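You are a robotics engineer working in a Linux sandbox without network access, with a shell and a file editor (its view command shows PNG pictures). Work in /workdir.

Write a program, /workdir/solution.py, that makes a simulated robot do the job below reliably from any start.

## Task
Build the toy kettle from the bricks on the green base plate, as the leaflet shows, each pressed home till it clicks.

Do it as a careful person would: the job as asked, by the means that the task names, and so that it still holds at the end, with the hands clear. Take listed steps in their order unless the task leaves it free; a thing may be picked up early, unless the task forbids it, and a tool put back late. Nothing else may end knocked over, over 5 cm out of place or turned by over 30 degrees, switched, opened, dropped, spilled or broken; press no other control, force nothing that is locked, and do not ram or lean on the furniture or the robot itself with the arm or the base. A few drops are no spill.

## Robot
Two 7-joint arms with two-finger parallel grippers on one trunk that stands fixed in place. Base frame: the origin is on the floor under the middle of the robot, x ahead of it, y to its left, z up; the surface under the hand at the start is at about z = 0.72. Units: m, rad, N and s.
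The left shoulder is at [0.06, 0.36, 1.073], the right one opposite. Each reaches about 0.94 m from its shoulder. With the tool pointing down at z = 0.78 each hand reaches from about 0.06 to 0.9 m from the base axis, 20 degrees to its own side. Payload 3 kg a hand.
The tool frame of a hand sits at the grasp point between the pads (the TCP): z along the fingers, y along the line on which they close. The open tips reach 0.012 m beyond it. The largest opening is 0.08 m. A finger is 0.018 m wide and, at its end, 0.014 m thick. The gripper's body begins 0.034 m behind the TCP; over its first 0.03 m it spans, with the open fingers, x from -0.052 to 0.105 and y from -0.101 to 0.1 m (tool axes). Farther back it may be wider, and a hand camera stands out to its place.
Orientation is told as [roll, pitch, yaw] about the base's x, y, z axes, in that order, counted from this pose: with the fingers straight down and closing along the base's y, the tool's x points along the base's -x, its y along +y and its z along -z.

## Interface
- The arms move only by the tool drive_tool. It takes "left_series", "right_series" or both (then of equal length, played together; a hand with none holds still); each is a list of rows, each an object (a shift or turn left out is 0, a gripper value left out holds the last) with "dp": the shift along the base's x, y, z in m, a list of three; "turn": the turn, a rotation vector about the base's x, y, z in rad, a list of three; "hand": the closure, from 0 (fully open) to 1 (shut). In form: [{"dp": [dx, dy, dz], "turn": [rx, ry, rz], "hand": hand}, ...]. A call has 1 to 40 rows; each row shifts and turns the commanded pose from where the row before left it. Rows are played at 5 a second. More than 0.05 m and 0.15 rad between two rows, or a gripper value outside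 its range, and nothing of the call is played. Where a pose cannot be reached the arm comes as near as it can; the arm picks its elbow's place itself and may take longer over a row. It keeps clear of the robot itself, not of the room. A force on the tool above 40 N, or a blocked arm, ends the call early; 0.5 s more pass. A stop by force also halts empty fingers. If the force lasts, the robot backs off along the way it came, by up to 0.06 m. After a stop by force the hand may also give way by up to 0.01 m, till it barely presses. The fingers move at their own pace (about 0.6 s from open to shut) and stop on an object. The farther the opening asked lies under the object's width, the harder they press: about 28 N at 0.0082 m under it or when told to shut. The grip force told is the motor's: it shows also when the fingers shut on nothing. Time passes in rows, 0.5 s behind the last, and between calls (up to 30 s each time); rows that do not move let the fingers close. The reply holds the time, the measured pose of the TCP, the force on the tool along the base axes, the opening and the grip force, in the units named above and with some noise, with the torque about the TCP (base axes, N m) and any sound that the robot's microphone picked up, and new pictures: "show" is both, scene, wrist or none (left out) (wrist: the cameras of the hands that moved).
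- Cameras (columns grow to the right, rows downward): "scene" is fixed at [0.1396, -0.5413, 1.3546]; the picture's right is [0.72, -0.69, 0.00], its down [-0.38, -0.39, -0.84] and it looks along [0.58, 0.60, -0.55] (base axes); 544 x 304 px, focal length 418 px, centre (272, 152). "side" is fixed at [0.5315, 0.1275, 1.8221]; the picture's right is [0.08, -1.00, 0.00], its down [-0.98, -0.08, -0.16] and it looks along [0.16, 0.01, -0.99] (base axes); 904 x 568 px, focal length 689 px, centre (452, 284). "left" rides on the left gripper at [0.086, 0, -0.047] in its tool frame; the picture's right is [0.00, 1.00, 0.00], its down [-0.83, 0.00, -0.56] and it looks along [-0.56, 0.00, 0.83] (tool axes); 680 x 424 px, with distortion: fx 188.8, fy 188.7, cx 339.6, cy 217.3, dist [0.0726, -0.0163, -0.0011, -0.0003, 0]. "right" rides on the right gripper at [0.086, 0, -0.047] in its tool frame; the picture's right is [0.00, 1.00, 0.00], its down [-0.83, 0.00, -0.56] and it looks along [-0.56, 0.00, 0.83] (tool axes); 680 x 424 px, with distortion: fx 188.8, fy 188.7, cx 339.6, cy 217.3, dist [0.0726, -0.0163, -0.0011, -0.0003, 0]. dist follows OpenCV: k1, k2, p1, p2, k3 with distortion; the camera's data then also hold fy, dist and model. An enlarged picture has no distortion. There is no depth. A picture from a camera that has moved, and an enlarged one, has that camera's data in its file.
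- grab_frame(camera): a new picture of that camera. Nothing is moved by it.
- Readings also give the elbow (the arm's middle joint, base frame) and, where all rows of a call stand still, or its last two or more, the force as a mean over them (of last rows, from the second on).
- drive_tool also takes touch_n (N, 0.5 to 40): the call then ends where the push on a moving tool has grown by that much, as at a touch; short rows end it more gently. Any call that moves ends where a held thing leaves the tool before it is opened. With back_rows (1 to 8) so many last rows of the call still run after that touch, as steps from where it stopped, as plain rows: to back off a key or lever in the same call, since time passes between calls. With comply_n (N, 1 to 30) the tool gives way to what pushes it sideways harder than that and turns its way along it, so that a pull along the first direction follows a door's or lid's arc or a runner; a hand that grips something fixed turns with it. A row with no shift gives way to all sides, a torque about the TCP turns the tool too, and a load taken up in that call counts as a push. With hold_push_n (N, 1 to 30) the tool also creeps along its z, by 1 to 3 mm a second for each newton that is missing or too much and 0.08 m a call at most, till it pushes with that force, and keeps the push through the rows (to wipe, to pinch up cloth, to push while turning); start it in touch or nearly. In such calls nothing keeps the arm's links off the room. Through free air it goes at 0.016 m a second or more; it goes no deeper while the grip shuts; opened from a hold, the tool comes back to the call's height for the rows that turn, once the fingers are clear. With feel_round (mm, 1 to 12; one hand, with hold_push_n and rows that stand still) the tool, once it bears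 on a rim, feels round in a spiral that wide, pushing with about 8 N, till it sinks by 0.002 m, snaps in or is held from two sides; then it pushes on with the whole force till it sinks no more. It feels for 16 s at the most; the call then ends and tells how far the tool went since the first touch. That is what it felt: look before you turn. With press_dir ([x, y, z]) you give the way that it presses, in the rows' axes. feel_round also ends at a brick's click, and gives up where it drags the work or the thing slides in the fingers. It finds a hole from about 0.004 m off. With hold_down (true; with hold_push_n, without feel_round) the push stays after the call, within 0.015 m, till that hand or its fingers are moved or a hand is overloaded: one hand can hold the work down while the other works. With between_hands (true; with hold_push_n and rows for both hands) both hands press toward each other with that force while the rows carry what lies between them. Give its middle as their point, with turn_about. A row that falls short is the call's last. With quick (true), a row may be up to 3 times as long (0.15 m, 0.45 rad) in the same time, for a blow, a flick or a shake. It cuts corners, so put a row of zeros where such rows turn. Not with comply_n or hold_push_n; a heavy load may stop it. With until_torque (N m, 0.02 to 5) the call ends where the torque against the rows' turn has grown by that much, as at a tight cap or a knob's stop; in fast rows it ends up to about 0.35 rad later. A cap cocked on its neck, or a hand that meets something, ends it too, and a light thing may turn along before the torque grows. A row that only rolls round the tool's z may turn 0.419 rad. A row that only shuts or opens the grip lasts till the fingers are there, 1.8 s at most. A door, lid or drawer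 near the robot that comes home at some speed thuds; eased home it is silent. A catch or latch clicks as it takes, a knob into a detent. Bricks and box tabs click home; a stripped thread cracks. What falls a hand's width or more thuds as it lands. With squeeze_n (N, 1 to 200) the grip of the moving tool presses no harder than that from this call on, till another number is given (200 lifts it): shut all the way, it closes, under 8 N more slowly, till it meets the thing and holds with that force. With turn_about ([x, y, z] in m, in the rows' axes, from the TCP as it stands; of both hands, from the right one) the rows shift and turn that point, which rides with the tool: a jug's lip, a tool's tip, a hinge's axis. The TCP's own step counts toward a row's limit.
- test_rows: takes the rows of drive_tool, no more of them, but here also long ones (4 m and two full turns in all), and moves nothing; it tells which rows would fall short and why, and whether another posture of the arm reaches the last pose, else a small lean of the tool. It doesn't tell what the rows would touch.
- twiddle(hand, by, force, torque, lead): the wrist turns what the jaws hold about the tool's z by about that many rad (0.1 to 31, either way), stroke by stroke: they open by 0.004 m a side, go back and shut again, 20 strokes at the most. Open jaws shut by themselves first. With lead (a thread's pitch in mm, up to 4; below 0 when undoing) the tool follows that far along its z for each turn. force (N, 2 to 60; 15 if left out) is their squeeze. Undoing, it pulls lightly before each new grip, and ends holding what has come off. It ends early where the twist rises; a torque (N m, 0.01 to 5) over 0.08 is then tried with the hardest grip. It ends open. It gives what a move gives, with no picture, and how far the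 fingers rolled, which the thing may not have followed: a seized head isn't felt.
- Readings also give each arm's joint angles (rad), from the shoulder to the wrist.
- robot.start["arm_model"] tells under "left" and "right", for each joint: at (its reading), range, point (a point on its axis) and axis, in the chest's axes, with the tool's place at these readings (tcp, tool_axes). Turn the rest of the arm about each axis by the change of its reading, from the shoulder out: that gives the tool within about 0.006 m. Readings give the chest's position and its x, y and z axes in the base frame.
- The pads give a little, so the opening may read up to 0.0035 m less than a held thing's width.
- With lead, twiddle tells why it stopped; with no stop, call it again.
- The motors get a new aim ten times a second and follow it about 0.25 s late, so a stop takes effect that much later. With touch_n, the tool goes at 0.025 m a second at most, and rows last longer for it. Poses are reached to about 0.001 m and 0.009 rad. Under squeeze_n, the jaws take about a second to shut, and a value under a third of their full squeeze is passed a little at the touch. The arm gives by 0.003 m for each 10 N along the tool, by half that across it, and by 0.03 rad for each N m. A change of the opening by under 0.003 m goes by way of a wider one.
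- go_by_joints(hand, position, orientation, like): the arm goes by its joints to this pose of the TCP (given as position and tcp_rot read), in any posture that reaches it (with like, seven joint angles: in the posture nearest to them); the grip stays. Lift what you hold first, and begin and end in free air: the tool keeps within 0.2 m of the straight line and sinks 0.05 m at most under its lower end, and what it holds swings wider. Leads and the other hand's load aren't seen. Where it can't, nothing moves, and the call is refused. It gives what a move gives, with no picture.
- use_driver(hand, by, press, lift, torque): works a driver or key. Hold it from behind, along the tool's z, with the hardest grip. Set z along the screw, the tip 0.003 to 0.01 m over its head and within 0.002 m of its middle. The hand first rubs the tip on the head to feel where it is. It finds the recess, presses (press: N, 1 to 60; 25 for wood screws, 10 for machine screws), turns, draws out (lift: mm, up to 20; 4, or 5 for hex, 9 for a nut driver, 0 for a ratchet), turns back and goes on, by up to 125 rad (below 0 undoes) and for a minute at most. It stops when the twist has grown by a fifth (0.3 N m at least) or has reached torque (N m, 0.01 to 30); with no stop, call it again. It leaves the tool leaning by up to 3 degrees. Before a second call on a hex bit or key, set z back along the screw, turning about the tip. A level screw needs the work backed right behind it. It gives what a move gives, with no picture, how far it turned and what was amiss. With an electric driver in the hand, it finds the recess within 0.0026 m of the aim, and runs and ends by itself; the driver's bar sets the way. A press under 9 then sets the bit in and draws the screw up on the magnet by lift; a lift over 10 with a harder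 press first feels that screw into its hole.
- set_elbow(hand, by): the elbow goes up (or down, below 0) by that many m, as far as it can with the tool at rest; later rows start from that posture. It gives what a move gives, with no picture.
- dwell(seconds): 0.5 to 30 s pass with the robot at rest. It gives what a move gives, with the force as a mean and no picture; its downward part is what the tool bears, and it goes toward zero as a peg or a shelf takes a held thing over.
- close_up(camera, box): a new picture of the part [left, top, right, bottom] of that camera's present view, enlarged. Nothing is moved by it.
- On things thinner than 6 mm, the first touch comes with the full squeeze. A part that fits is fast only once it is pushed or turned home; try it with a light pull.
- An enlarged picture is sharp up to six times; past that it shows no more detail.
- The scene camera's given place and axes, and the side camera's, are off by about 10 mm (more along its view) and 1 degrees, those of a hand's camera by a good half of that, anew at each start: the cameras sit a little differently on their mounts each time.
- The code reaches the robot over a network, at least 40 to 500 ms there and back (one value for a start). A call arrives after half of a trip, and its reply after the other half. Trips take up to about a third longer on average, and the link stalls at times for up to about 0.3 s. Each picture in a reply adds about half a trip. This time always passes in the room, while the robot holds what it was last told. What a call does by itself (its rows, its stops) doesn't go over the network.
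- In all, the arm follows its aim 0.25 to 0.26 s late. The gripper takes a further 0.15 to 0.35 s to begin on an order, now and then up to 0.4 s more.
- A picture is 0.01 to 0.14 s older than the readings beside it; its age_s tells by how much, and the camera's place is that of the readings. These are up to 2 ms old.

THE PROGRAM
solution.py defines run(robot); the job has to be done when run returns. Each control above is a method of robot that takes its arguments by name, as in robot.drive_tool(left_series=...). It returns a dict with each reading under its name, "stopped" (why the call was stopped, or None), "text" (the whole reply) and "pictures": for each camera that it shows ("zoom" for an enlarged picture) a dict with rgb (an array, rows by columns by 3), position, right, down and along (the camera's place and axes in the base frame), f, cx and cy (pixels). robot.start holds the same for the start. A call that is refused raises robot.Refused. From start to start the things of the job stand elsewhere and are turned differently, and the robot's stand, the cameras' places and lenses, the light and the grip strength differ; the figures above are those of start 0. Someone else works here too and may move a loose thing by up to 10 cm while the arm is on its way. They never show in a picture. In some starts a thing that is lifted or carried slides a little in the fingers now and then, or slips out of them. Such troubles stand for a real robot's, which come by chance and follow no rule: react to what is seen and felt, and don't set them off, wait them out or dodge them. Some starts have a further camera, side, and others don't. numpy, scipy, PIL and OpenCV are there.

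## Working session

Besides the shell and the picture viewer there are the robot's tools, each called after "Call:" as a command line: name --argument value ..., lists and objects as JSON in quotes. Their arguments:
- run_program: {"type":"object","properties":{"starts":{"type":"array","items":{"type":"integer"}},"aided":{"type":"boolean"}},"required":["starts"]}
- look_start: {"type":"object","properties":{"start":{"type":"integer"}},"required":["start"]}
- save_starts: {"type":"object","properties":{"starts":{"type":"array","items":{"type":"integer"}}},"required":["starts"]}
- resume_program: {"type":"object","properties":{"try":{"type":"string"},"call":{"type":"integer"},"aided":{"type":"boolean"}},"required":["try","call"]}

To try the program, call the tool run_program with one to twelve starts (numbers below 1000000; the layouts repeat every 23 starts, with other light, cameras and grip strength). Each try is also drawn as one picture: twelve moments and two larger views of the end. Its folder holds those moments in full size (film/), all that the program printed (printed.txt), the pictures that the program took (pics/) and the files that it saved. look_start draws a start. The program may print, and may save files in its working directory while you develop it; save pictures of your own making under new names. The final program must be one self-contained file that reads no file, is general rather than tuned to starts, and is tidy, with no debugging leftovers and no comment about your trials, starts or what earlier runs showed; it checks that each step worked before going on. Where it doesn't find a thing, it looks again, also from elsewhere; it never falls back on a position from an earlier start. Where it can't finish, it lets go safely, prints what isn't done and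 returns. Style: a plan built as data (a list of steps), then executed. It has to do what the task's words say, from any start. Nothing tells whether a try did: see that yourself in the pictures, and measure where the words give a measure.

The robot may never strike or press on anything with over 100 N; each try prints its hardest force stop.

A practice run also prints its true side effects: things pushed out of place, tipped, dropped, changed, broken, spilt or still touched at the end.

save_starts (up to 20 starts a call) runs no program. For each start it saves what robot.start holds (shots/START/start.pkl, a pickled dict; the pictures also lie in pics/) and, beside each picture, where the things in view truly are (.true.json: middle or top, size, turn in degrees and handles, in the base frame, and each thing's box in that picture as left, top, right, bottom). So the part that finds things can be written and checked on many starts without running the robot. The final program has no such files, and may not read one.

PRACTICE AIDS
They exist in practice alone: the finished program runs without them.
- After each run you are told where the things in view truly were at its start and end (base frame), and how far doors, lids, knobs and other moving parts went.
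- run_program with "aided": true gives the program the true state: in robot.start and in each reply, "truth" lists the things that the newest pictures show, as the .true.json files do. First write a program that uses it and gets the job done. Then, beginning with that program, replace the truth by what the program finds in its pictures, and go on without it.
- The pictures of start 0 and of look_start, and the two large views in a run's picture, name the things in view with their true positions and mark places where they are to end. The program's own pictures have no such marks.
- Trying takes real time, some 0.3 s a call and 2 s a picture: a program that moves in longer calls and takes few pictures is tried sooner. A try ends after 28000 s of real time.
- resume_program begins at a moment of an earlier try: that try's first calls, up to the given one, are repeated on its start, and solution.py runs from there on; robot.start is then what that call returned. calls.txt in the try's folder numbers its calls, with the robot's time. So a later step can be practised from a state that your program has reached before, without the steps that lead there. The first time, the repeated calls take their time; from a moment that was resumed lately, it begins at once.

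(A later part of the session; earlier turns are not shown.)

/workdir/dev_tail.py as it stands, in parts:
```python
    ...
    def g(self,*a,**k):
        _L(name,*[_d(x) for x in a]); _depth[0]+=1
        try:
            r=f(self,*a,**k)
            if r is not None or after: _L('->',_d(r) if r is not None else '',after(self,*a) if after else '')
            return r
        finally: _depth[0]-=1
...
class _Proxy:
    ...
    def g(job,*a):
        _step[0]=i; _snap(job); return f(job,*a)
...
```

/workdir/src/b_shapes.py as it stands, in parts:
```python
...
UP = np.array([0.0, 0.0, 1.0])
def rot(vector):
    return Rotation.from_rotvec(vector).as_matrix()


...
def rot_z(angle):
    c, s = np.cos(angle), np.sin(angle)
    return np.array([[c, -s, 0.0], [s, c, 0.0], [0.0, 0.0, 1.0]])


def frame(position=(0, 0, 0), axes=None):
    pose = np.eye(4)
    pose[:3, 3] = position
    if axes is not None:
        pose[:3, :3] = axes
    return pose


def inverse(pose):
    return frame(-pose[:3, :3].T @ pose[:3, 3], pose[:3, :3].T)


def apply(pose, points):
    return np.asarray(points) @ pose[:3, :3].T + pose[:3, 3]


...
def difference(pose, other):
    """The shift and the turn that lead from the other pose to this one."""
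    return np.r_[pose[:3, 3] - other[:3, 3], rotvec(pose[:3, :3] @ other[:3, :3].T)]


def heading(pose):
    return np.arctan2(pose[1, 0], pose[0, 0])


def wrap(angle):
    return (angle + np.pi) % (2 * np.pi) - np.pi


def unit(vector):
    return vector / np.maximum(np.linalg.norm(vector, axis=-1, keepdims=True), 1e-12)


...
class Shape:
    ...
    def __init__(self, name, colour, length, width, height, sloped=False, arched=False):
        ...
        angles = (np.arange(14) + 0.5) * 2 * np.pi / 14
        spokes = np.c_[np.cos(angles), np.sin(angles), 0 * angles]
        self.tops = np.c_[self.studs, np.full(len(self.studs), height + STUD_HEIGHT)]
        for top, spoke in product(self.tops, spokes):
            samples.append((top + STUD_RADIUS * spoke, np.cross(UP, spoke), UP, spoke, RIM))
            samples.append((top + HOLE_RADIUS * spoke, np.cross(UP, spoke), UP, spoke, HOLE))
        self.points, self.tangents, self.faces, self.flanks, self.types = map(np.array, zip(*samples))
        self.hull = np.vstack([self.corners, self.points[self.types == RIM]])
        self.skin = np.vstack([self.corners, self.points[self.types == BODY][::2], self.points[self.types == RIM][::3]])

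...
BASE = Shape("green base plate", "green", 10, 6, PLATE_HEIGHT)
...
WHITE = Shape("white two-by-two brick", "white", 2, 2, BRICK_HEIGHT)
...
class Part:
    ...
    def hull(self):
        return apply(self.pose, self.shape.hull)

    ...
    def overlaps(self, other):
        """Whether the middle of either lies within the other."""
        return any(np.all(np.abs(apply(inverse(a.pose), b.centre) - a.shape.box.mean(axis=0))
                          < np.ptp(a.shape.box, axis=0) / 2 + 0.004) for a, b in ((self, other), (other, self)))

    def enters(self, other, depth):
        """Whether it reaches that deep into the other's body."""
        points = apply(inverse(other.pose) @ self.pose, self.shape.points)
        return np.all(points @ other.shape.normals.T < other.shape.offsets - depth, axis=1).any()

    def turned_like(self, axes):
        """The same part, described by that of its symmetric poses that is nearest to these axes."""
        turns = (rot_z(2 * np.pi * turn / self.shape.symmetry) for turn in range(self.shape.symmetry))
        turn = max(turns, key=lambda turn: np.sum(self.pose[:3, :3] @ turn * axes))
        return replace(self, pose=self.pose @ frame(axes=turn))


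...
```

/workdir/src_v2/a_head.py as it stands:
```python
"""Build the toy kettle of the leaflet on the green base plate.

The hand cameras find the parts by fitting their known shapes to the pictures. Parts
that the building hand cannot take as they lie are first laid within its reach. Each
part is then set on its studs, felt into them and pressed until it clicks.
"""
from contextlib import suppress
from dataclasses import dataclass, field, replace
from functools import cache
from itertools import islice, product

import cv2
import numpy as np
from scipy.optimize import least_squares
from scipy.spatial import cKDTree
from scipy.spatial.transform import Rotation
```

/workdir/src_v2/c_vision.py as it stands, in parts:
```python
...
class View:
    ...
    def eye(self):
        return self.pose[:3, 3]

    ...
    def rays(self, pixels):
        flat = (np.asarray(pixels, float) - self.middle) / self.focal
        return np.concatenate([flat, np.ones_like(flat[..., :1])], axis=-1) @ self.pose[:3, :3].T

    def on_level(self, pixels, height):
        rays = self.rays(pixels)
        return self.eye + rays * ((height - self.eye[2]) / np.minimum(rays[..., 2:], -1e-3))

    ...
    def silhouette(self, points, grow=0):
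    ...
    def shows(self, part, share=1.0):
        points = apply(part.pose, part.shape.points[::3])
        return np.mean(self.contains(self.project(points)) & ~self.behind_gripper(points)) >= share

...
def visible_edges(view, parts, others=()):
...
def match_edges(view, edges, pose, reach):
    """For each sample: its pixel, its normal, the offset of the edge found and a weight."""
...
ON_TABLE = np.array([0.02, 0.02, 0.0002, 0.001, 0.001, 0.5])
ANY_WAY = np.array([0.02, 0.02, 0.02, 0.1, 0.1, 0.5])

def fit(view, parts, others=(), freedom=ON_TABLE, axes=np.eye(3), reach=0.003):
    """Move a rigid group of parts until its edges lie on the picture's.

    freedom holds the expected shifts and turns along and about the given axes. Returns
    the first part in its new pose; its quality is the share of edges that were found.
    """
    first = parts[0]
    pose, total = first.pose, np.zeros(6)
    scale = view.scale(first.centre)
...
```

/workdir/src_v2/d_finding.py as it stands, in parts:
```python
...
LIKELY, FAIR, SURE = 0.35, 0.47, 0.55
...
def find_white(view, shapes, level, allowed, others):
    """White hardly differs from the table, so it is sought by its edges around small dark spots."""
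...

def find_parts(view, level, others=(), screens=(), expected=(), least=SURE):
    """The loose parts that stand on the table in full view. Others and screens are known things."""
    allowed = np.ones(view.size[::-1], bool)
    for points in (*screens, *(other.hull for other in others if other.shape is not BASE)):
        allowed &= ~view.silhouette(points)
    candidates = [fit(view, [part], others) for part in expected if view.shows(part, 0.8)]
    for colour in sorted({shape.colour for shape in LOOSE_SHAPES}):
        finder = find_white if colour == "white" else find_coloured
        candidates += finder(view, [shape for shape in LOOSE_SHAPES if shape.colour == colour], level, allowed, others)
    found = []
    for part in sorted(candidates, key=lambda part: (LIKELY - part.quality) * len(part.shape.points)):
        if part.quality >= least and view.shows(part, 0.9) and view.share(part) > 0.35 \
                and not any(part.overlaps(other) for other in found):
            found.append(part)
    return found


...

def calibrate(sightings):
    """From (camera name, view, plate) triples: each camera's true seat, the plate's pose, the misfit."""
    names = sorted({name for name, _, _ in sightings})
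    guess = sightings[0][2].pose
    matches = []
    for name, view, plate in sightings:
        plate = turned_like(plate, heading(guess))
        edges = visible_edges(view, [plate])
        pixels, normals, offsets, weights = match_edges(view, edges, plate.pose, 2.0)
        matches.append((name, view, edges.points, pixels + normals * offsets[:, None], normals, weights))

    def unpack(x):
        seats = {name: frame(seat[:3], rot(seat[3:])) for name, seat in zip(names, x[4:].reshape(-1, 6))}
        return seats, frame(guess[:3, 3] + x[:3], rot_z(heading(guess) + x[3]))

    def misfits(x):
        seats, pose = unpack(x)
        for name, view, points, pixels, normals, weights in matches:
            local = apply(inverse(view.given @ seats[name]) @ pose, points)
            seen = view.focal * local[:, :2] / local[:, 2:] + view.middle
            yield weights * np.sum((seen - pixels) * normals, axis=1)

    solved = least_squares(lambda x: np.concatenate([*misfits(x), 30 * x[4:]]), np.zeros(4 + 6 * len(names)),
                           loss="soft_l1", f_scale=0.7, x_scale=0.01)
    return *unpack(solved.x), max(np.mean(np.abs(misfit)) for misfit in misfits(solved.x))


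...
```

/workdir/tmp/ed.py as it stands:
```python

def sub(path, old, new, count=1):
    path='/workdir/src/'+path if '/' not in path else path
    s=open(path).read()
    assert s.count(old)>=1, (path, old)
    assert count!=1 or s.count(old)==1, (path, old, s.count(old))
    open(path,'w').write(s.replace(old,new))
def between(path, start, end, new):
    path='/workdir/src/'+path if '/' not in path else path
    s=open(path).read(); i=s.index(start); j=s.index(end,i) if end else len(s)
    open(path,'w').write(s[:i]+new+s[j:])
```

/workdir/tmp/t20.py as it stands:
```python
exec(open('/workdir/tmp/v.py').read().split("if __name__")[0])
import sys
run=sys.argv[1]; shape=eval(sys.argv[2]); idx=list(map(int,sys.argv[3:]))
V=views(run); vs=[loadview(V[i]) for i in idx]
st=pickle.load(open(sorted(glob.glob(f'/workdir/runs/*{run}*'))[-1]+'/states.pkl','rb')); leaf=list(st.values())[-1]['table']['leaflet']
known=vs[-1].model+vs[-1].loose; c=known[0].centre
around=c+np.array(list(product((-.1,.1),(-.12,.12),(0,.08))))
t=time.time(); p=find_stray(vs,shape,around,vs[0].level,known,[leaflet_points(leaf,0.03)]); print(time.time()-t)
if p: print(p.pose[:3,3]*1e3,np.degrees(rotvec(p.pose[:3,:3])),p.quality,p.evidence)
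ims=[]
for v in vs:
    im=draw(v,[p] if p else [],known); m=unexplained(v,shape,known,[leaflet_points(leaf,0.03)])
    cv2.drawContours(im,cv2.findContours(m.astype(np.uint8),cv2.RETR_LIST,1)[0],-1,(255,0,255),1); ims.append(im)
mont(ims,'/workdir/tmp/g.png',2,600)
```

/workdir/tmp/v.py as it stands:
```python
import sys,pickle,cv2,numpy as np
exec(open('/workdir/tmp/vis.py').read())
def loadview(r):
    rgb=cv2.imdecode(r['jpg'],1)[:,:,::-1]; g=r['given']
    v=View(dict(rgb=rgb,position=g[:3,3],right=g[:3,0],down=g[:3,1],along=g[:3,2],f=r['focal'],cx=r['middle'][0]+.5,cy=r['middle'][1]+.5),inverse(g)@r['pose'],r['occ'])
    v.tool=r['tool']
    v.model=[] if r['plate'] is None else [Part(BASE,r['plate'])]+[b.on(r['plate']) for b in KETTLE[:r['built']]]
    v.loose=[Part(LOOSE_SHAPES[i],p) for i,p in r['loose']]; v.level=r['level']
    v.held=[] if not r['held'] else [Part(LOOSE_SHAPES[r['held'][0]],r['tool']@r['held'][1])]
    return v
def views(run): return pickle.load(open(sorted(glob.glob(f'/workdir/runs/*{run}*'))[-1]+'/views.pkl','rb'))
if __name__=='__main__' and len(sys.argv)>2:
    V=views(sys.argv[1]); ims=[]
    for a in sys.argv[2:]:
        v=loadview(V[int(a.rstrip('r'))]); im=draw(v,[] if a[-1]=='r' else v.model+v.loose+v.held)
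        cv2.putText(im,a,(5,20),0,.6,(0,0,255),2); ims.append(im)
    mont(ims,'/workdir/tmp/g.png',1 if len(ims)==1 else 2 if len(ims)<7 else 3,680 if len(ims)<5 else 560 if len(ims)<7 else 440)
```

```bash
cd /workdir && cat > tmp/e1.py <<'P'
exec(open('tmp/ed.py').read())
sub('b_shapes.py','''def wrap(angle):''','''def angle_between(pose, other):
    return np.linalg.norm(difference(pose, other)[3:])


def levelled(pose, height):
    return frame([*pose[:2, 3], height], rot_z(heading(pose)))


def wrap(angle):''')
between('c_vision.py','def fit(view',None,'''def edge_pulls(view, edges, pose, pivot, reach):
    """For each sample: how its pixel moves with a shift and a turn, its offset, its weight and its play."""
    span = max(reach * view.scale(pivot), 2.0)
    _, normals, offsets, weights = match_edges(view, edges, pose, span)
    points = apply(pose, edges.points)
    local = apply(inverse(view.pose), points)
    pull = np.c_[normals, -np.sum(normals * local[:, :2], axis=1) / local[:, 2]]
    pull = (pull * view.focal / local[:, 2:]) @ view.pose[:3, :3].T
    return np.c_[pull, np.cross(points - pivot, pull)], offsets, weights, np.full(len(points), max(0.3 * span, 0.6))


def edges_found(view, edges, pose, pivot):
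    tolerance = max(0.0004 * view.scale(pivot), 0.9)
    _, _, offsets, weights = match_edges(view, edges, pose, 2.5 * tolerance)
    return weights * (np.abs(offsets) < tolerance)


def fit(view, parts, others=(), freedom=ON_TABLE, axes=np.eye(3), reach=0.003, more_views=()):
    """Move a rigid group of parts until its edges lie on the picture's, and return the first part so moved.

    freedom holds the expected shifts and turns along and about the given axes.
    """
    first = parts[0]
    pose, total = first.pose, np.zeros(6)
    basis = np.kron(np.eye(2), axes) * freedom
    for turn, share in enumerate((1, 1, 0.7, 0.7, 0.5, 0.35, 0.25, 0.25)):
        if turn % 3 == 0:
            moved = [replace(part, pose=pose @ inverse(first.pose) @ part.pose) for part in parts]
            sights = [(each, visible_edges(each, moved, others)) for each in (view, *more_views)]
            sights = [(each, edges) for each, edges in sights if len(edges.points) >= 20]
            if not sights:
                return replace(first, quality=0.0, evidence=0.0)
        pivot = apply(pose, first.shape.box.mean(axis=0))
        pulls = (edge_pulls(*sight, pose, pivot, reach * share) for sight in sights)
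        jacobian, offsets, weights, play = map(np.concatenate, zip(*pulls))
        jacobian, step = jacobian @ basis, np.zeros(6)
        for _ in range(3):
            trust = weights / (1 + ((offsets - jacobian @ step) / play) ** 2) / 10
            step = np.linalg.solve(jacobian.T @ (trust[:, None] * jacobian) + np.eye(6),
                                   jacobian.T @ (trust * offsets) - total)
        total += step
        twist = basis @ step
        pose = frame(pivot + twist[:3], rot(twist[3:])) @ frame(-pivot) @ pose
    found = np.concatenate([edges_found(*sight, pose, pivot) for sight in sights])
    return replace(first, pose=pose, quality=found.mean(), evidence=np.sum(2 * found - 1))
''')
between('d_finding.py','def turned_like','def calibrate','''def unexplained(view, shape, known, screens):
    """Where a picture shows the colour of a shape although no known thing accounts for it."""
    scale = view.scale(view.on_level(view.size / 2, known[0].pose[2, 3]))
    mask = view.colours[shape.colour] > 0.5
    for points in (*screens, *(part.hull for part in known if part.shape.colour == shape.colour)):
        mask &= ~view.silhouette(points, int(0.001 * scale) + 1)
    if shape.colour == "white":
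        mask &= np.any([view.silhouette(apply(part.pose, part.shape.corners)) for part in known], axis=0)
    speck = cv2.getStructuringElement(cv2.MORPH_ELLIPSE, (int((0.004 if shape is WHITE else 0.0015) * scale) * 2 + 1,) * 2)
    return cv2.morphologyEx(mask.astype(np.uint8), cv2.MORPH_OPEN, speck) > 0


def touching_planes(view, shape, mask, known):
    """Planes through the eye that touch a patch, each with the trust that the part really ends there."""
    border = cv2.convexHull(cv2.findNonZero(mask.astype(np.uint8)))[:, 0]
    margin = int(0.003 * view.scale(view.on_level(border.mean(axis=0), known[0].pose[2, 3])))
    trust = np.zeros(mask.shape)
    trust[margin:-margin, margin:-margin] = 1.0
    if shape.colour == "white":
        table = cv2.erode((~np.any([view.silhouette(part.hull) for part in known], axis=0)).astype(np.uint8), None)
        trust[cv2.dilate(table, np.ones((2 * margin + 3,) * 2, np.uint8)) > 0] = 0.003
    for part in known[1:]:
        behind = view.silhouette(part.hull, margin)
        trust[behind] = np.minimum(trust[behind], 0.003 if part.shape.colour == shape.colour else 0.1)
    for angle in np.arange(16) * np.pi / 8:
        way = np.array([np.cos(angle), np.sin(angle)])
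        pixel = border[np.argmax(border @ way)]
        normal = unit(np.cross(*view.rays([pixel + [-way[1], way[0]], pixel])))
        yield normal, normal @ view.eye, trust[pixel[1], pixel[0]]


def poses_between(shape, planes, level, turns):
    """For each turn: the misfit and the position with which the shape best fills the room between some planes."""
    normals, offsets, trust = map(np.array, zip(*planes))
    reached = np.r_[np.ones(len(normals)), 0.0]
    normals, offsets, trust = np.vstack([normals, -UP]), np.r_[offsets, -level], np.r_[trust, 3.0]
    turned = (normals @ turns).astype(np.float32)
    room = offsets - reduce(np.maximum, (turned @ point for point in shape.extremes.astype(np.float32)))
    weights = np.tile(np.minimum(trust, reached) + 0.01, (len(turns), 1))
    squares = (normals[:, :, None] * normals[:, None]).reshape(-1, 9)
    for _ in range(8):
        positions = np.linalg.solve((weights @ squares).reshape(-1, 3, 3), ((weights * room) @ normals)[..., None])[..., 0]
        beyond = positions @ normals.T - room
        weights = np.where(beyond > 0, trust, reached) / np.hypot(1, beyond / 0.002) + 1e-4
    return np.sum(weights * beyond ** 2, axis=1), positions


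def find_stray(views, shape, around, level, known, screens):
    """A part that lies in any way near some points: first by its outlines in several views, then by its edges."""
    planes = []
    for view in views:
        mask = unexplained(view, shape, known, screens) & view.silhouette(around)
        if mask.any():
            planes.append(list(touching_planes(view, shape, mask, known)))
    if len(planes) < 2:
        return None
    planes = sum(planes, [])
    turns = Rotation.random(20000, random_state=0).as_matrix()
    upright = [rot_z(yaw) for yaw in np.radians(np.arange(0, 360, 3))]
    for count in (600, 1500):
        misfits, positions = poses_between(shape, planes, level, turns)
        best = np.argsort(misfits * (1.5 - 0.5 * turns[:, 2, 2] ** 3))[:count]
        guesses = [Part(shape, frame(positions[i], turns[i]), stray=True) for i in best]
        nudges = rot(np.random.default_rng(0).normal(0, 0.05, (20 * count, 3)))
        turns = np.concatenate([nudges @ np.repeat(turns[best], 20, axis=0), upright])
    tried = []
    for guess in guesses:
        if len(tried) < 24 and not any(guess.enters(part, 0.003) for part in known) and all(
                angle_between(guess.turned_like(other.pose[:3, :3]).pose, other.pose) > 0.2 for other in tried):
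            tried.append(guess)
    fits = [fit(views[0], [guess], known, ANY_WAY, reach=0.005, more_views=views[1:]) for guess in tried]
    fits = [fit(views[0], [part], known, ANY_WAY, more_views=views[1:])
            for part in sorted(fits, key=lambda part: -part.quality)[:5]]
    fits = [part for part in fits if part.quality >= FAIR and not any(part.enters(other, 0.002) for other in known)]
    return max(fits, key=lambda part: part.quality, default=None)


''')
sub('d_finding.py','plate = turned_like(plate, heading(guess))','plate = plate.turned_like(guess[:3, :3])')
sub('d_finding.py','''        if part.quality >= least and view.shows(part, 0.9) and view.share(part) > 0.35 \\
                and not any(part.overlaps(other) for other in found):
            found.append(part)''','''        if (part.quality >= least and view.shows(part, 0.9) and view.share(part) > 0.35
                and not any(part.overlaps(other) for other in found)
                and not any(part.enters(other, 0.002) for other in others)):
            found.append(part if part.stray else replace(part, pose=levelled(part.pose, level)))''')
sub('b_shapes.py','''        self.skin = ''','''        self.extremes = np.vstack([self.corners, self.hull[ConvexHull(self.hull).vertices][::2]])
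        self.skin = ''')
sub('a_head.py','from scipy.spatial import cKDTree','from scipy.spatial import ConvexHull, cKDTree')
sub('a_head.py','from functools import cache','from functools import cache, reduce')
P
python tmp/e1.py && python tmp/t20.py 026_start59 WHITE 29 30 31 33 && cp tmp/g.png tmp/g1.png && python tmp/t20.py 026_start62 RED_SIX 56 57 58 60
```

```text
1.7715349197387695
2.493271589279175
[774.4   95.86 749.77] [-110.48  141.99   -0.97] 0.7786867 430.29233
```

```bash
cd /workdir && python -c "
import cv2,numpy as np
a=cv2.imread('tmp/g1.png');b=cv2.imread('tmp/g.png');cv2.imwrite('tmp/g2.png',np.vstack([a,b]))"
```

```text
(no output)
```

View /workdir/tmp/g2.png

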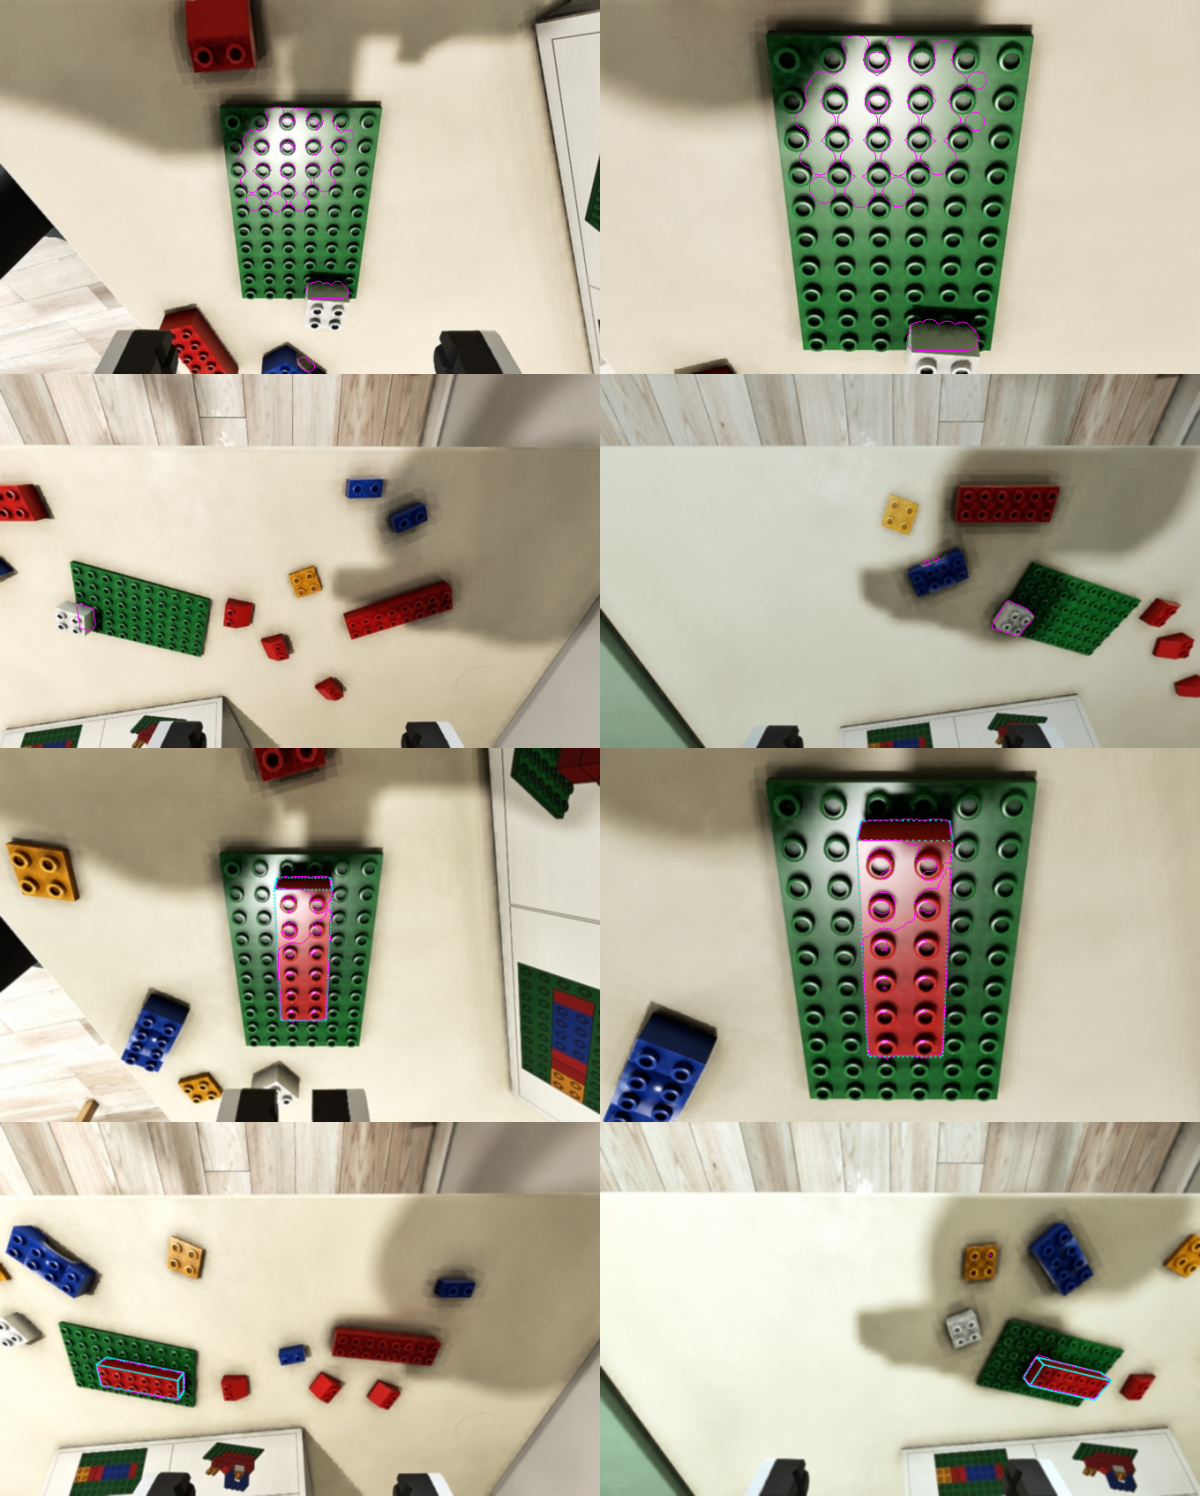

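```bash
cd /workdir && cat > tmp/e2.py <<'P'
exec(open('tmp/ed.py').read())
between('d_finding.py','def unexplained','def calibrate','''def unexplained(view, colour, known, screens):
    """The larger patches of a colour that no known thing accounts for."""
    scale = view.scale(view.on_level(view.size / 2, known[0].pose[2, 3]))
    mask = view.colours[colour] > 0.5
    for points in (*screens, *(part.hull for part in known if part.shape.colour == colour)):
        mask &= ~view.silhouette(points, int(0.001 * scale) + 1)
    speck = cv2.getStructuringElement(cv2.MORPH_ELLIPSE, (int(0.0015 * scale) * 2 + 1,) * 2)
    _, labels, stats, _ = cv2.connectedComponentsWithStats(cv2.morphologyEx(mask.astype(np.uint8), cv2.MORPH_OPEN, speck))
    areas = np.r_[0, stats[1:, cv2.CC_STAT_AREA]]
    return (areas > 0.2 * areas.max())[labels]


def touching_planes(view, colour, mask, known):
    """Planes through the eye that touch a patch, each with the trust that the part really ends there."""
    border = cv2.convexHull(cv2.findNonZero(mask.astype(np.uint8)))[:, 0]
    margin = int(0.003 * view.scale(view.on_level(border.mean(axis=0), known[0].pose[2, 3]))) + 1
    trust = np.zeros(mask.shape)
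    trust[margin:-margin, margin:-margin] = 1.0
    for part in known[1:]:
        beside = view.silhouette(part.hull, margin)
        trust[beside] = np.minimum(trust[beside], 0.003 if part.shape.colour == colour else 0.1)
    for angle in np.arange(16) * np.pi / 8:
        way = np.array([np.cos(angle), np.sin(angle)])
        pixel = border[np.argmax(border @ way)]
        normal = unit(np.cross(*view.rays([pixel + [-way[1], way[0]], pixel])))
        yield normal, normal @ view.eye, trust[pixel[1], pixel[0]]


def positions_between(shape, planes, level, turns):
    """For each turn: the misfit and the position with which a shape best fills the room between planes and table."""
    normals, offsets, trust = map(np.array, zip(*planes, (-UP, -level, 3.0)))
    touching = np.r_[np.ones(len(planes)), 0.0]
    turned = (normals @ turns).astype(np.float32)
    room = offsets - reduce(np.maximum, (turned @ point for point in shape.extremes.astype(np.float32)))
    weights = np.tile(np.minimum(trust, touching) + 0.01, (len(turns), 1))
    squares = (normals[:, :, None] * normals[:, None]).reshape(-1, 9)
    for _ in range(8):
        stiffness, pull = (weights @ squares).reshape(-1, 3, 3), (weights * room) @ normals
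        positions = np.linalg.solve(stiffness, pull[..., None])[..., 0]
        beyond = positions @ normals.T - room
        weights = np.where(beyond > 0, trust, touching) / np.hypot(1, beyond / 0.002) + 1e-4
    return np.sum(weights * beyond ** 2, axis=1), positions


def coloured_strays(views, shape, level, known, screens):
    """Poses, turned in any way, that agree with the outlines of a part in several views."""
    masks = [(view, unexplained(view, shape.colour, known, screens)) for view in views]
    planes = [plane for view, mask in masks if mask.any() for plane in touching_planes(view, shape.colour, mask, known)]
    if len(planes) < 32:
        return []
    upright = [rot_z(yaw) for yaw in np.radians(np.arange(0, 360, 3))]
    turns = Rotation.random(20000, random_state=0).as_matrix()
    nudges = rot(np.random.default_rng(0).normal(0, 0.05, (20000, 3)))
    best = np.argsort(positions_between(shape, planes, level, turns)[0])[:1000]
    turns = np.concatenate([nudges @ np.repeat(turns[best], 20, axis=0), upright])
    misfits, positions = positions_between(shape, planes, level, turns)
    guesses = []
    for i in np.argsort(misfits * (1.5 - 0.5 * turns[:, 2, 2] ** 3))[:3000]:
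        guess = Part(shape, frame(positions[i], turns[i]))
        if not any(guess.enters(part, 0.003) for part in known) and all(
                angle_between(guess.turned_like(other.pose[:3, :3]).pose, other.pose) > 0.2 for other in guesses):
            guesses.append(guess)
            if len(guesses) == 30:
                break
    return guesses


def white_strays(views, shape, level, known, screens):
    """Poses with the studs up, at any height to which the known things reach."""
    heights = np.arange(level + 0.005, max(part.hull[:, 2].max() for part in known) + 0.01, 0.012)
    for view, height in product(views, heights):
        for part in find_white(view, [shape], height, open_ground(view, screens), known):
            yield fit(view, [part], known, ANY_WAY)


def find_stray(views, shape, level, known, screens):
    """A part that several views show lying in any way, also on other things, or None."""
    guesses = (white_strays if shape.colour == "white" else coloured_strays)(views, shape, level, known, screens)
    for reach, kept in ((0.005, 6), (0.003, 1)):
        fits = [fit(views[0], [guess], known, ANY_WAY, reach=reach, more_views=views[1:]) for guess in guesses]
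        fits = [part for part in fits if not any(part.enters(other, reach - 0.001) for other in known)]
        guesses = sorted(fits, key=lambda part: -part.evidence)[:kept]
    return replace(guesses[0], stray=True) if guesses and guesses[0].quality >= FAIR else None


''')
sub('d_finding.py','''    allowed = np.ones(view.size[::-1], bool)
    for points in (*screens, *(other.hull for other in others if other.shape is not BASE)):
        allowed &= ~view.silhouette(points)
''','''    allowed = open_ground(view, [*screens, *(other.hull for other in others if other.shape is not BASE)])
''')
sub('d_finding.py','''def find_parts(''','''def open_ground(view, screens):
    return ~np.any([view.silhouette(points) for points in screens], axis=0)


def find_parts(''')
sub('tmp/t20.py','find_stray(vs,shape,around,','find_stray(vs,shape,')
sub('tmp/t20.py','unexplained(v,shape,','unexplained(v,shape.colour,')
P
python tmp/e2.py && python tmp/t20.py 026_start59 WHITE 29 30 31 33 && cp tmp/g.png tmp/g1.png && python tmp/t20.py 026_start62 RED_SIX 56 57 58 60;  W=150 ./L 026_start58 127 | grep -E "look|PRINT" | sed -n 1,22p
```

```text
7.242718935012817
[757.06  22.56 731.03] [-0.46  0.73 66.48] 0.7200078 330.4516
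2.903595447540283
[774.32  95.75 730.25] [-0.03  0.43 75.78] 0.7147698 894.731
#127 look left v44 f356
#127 PRINT Setback while trying to bring the parts and the plate within reach: the red two-by-eight brick is not where it was laid
#131 look left v45 f387
#132 look left v46 f645
#132 PRINT model 0.89
#134 look left v47 f288
#135 look left v48 f1179
#138 look right v49 f282
#141 look left v50 f288
#142 look left v51 f1129
#143 look left v52 f1146
#144 look left v53 f1131
#145 look left v54 f1043
#146 look left v55 f1022
#147 look left v56 f1010
#148 look left v57 f686
#149 look left v58 f679
#150 look left v59 f669
#153 look right v60 f276
#154 look right v61 f1129
#155 look right v62 f1146
#156 look right v63 f1129
```

```bash
cd /workdir && python tmp/t20.py 026_start58 RED_EIGHT 44 47 59
```

```text
3.838111400604248
[808.92 490.51 727.38] [ -6.97 -41.32 155.55] 0.7185457 620.2326
```

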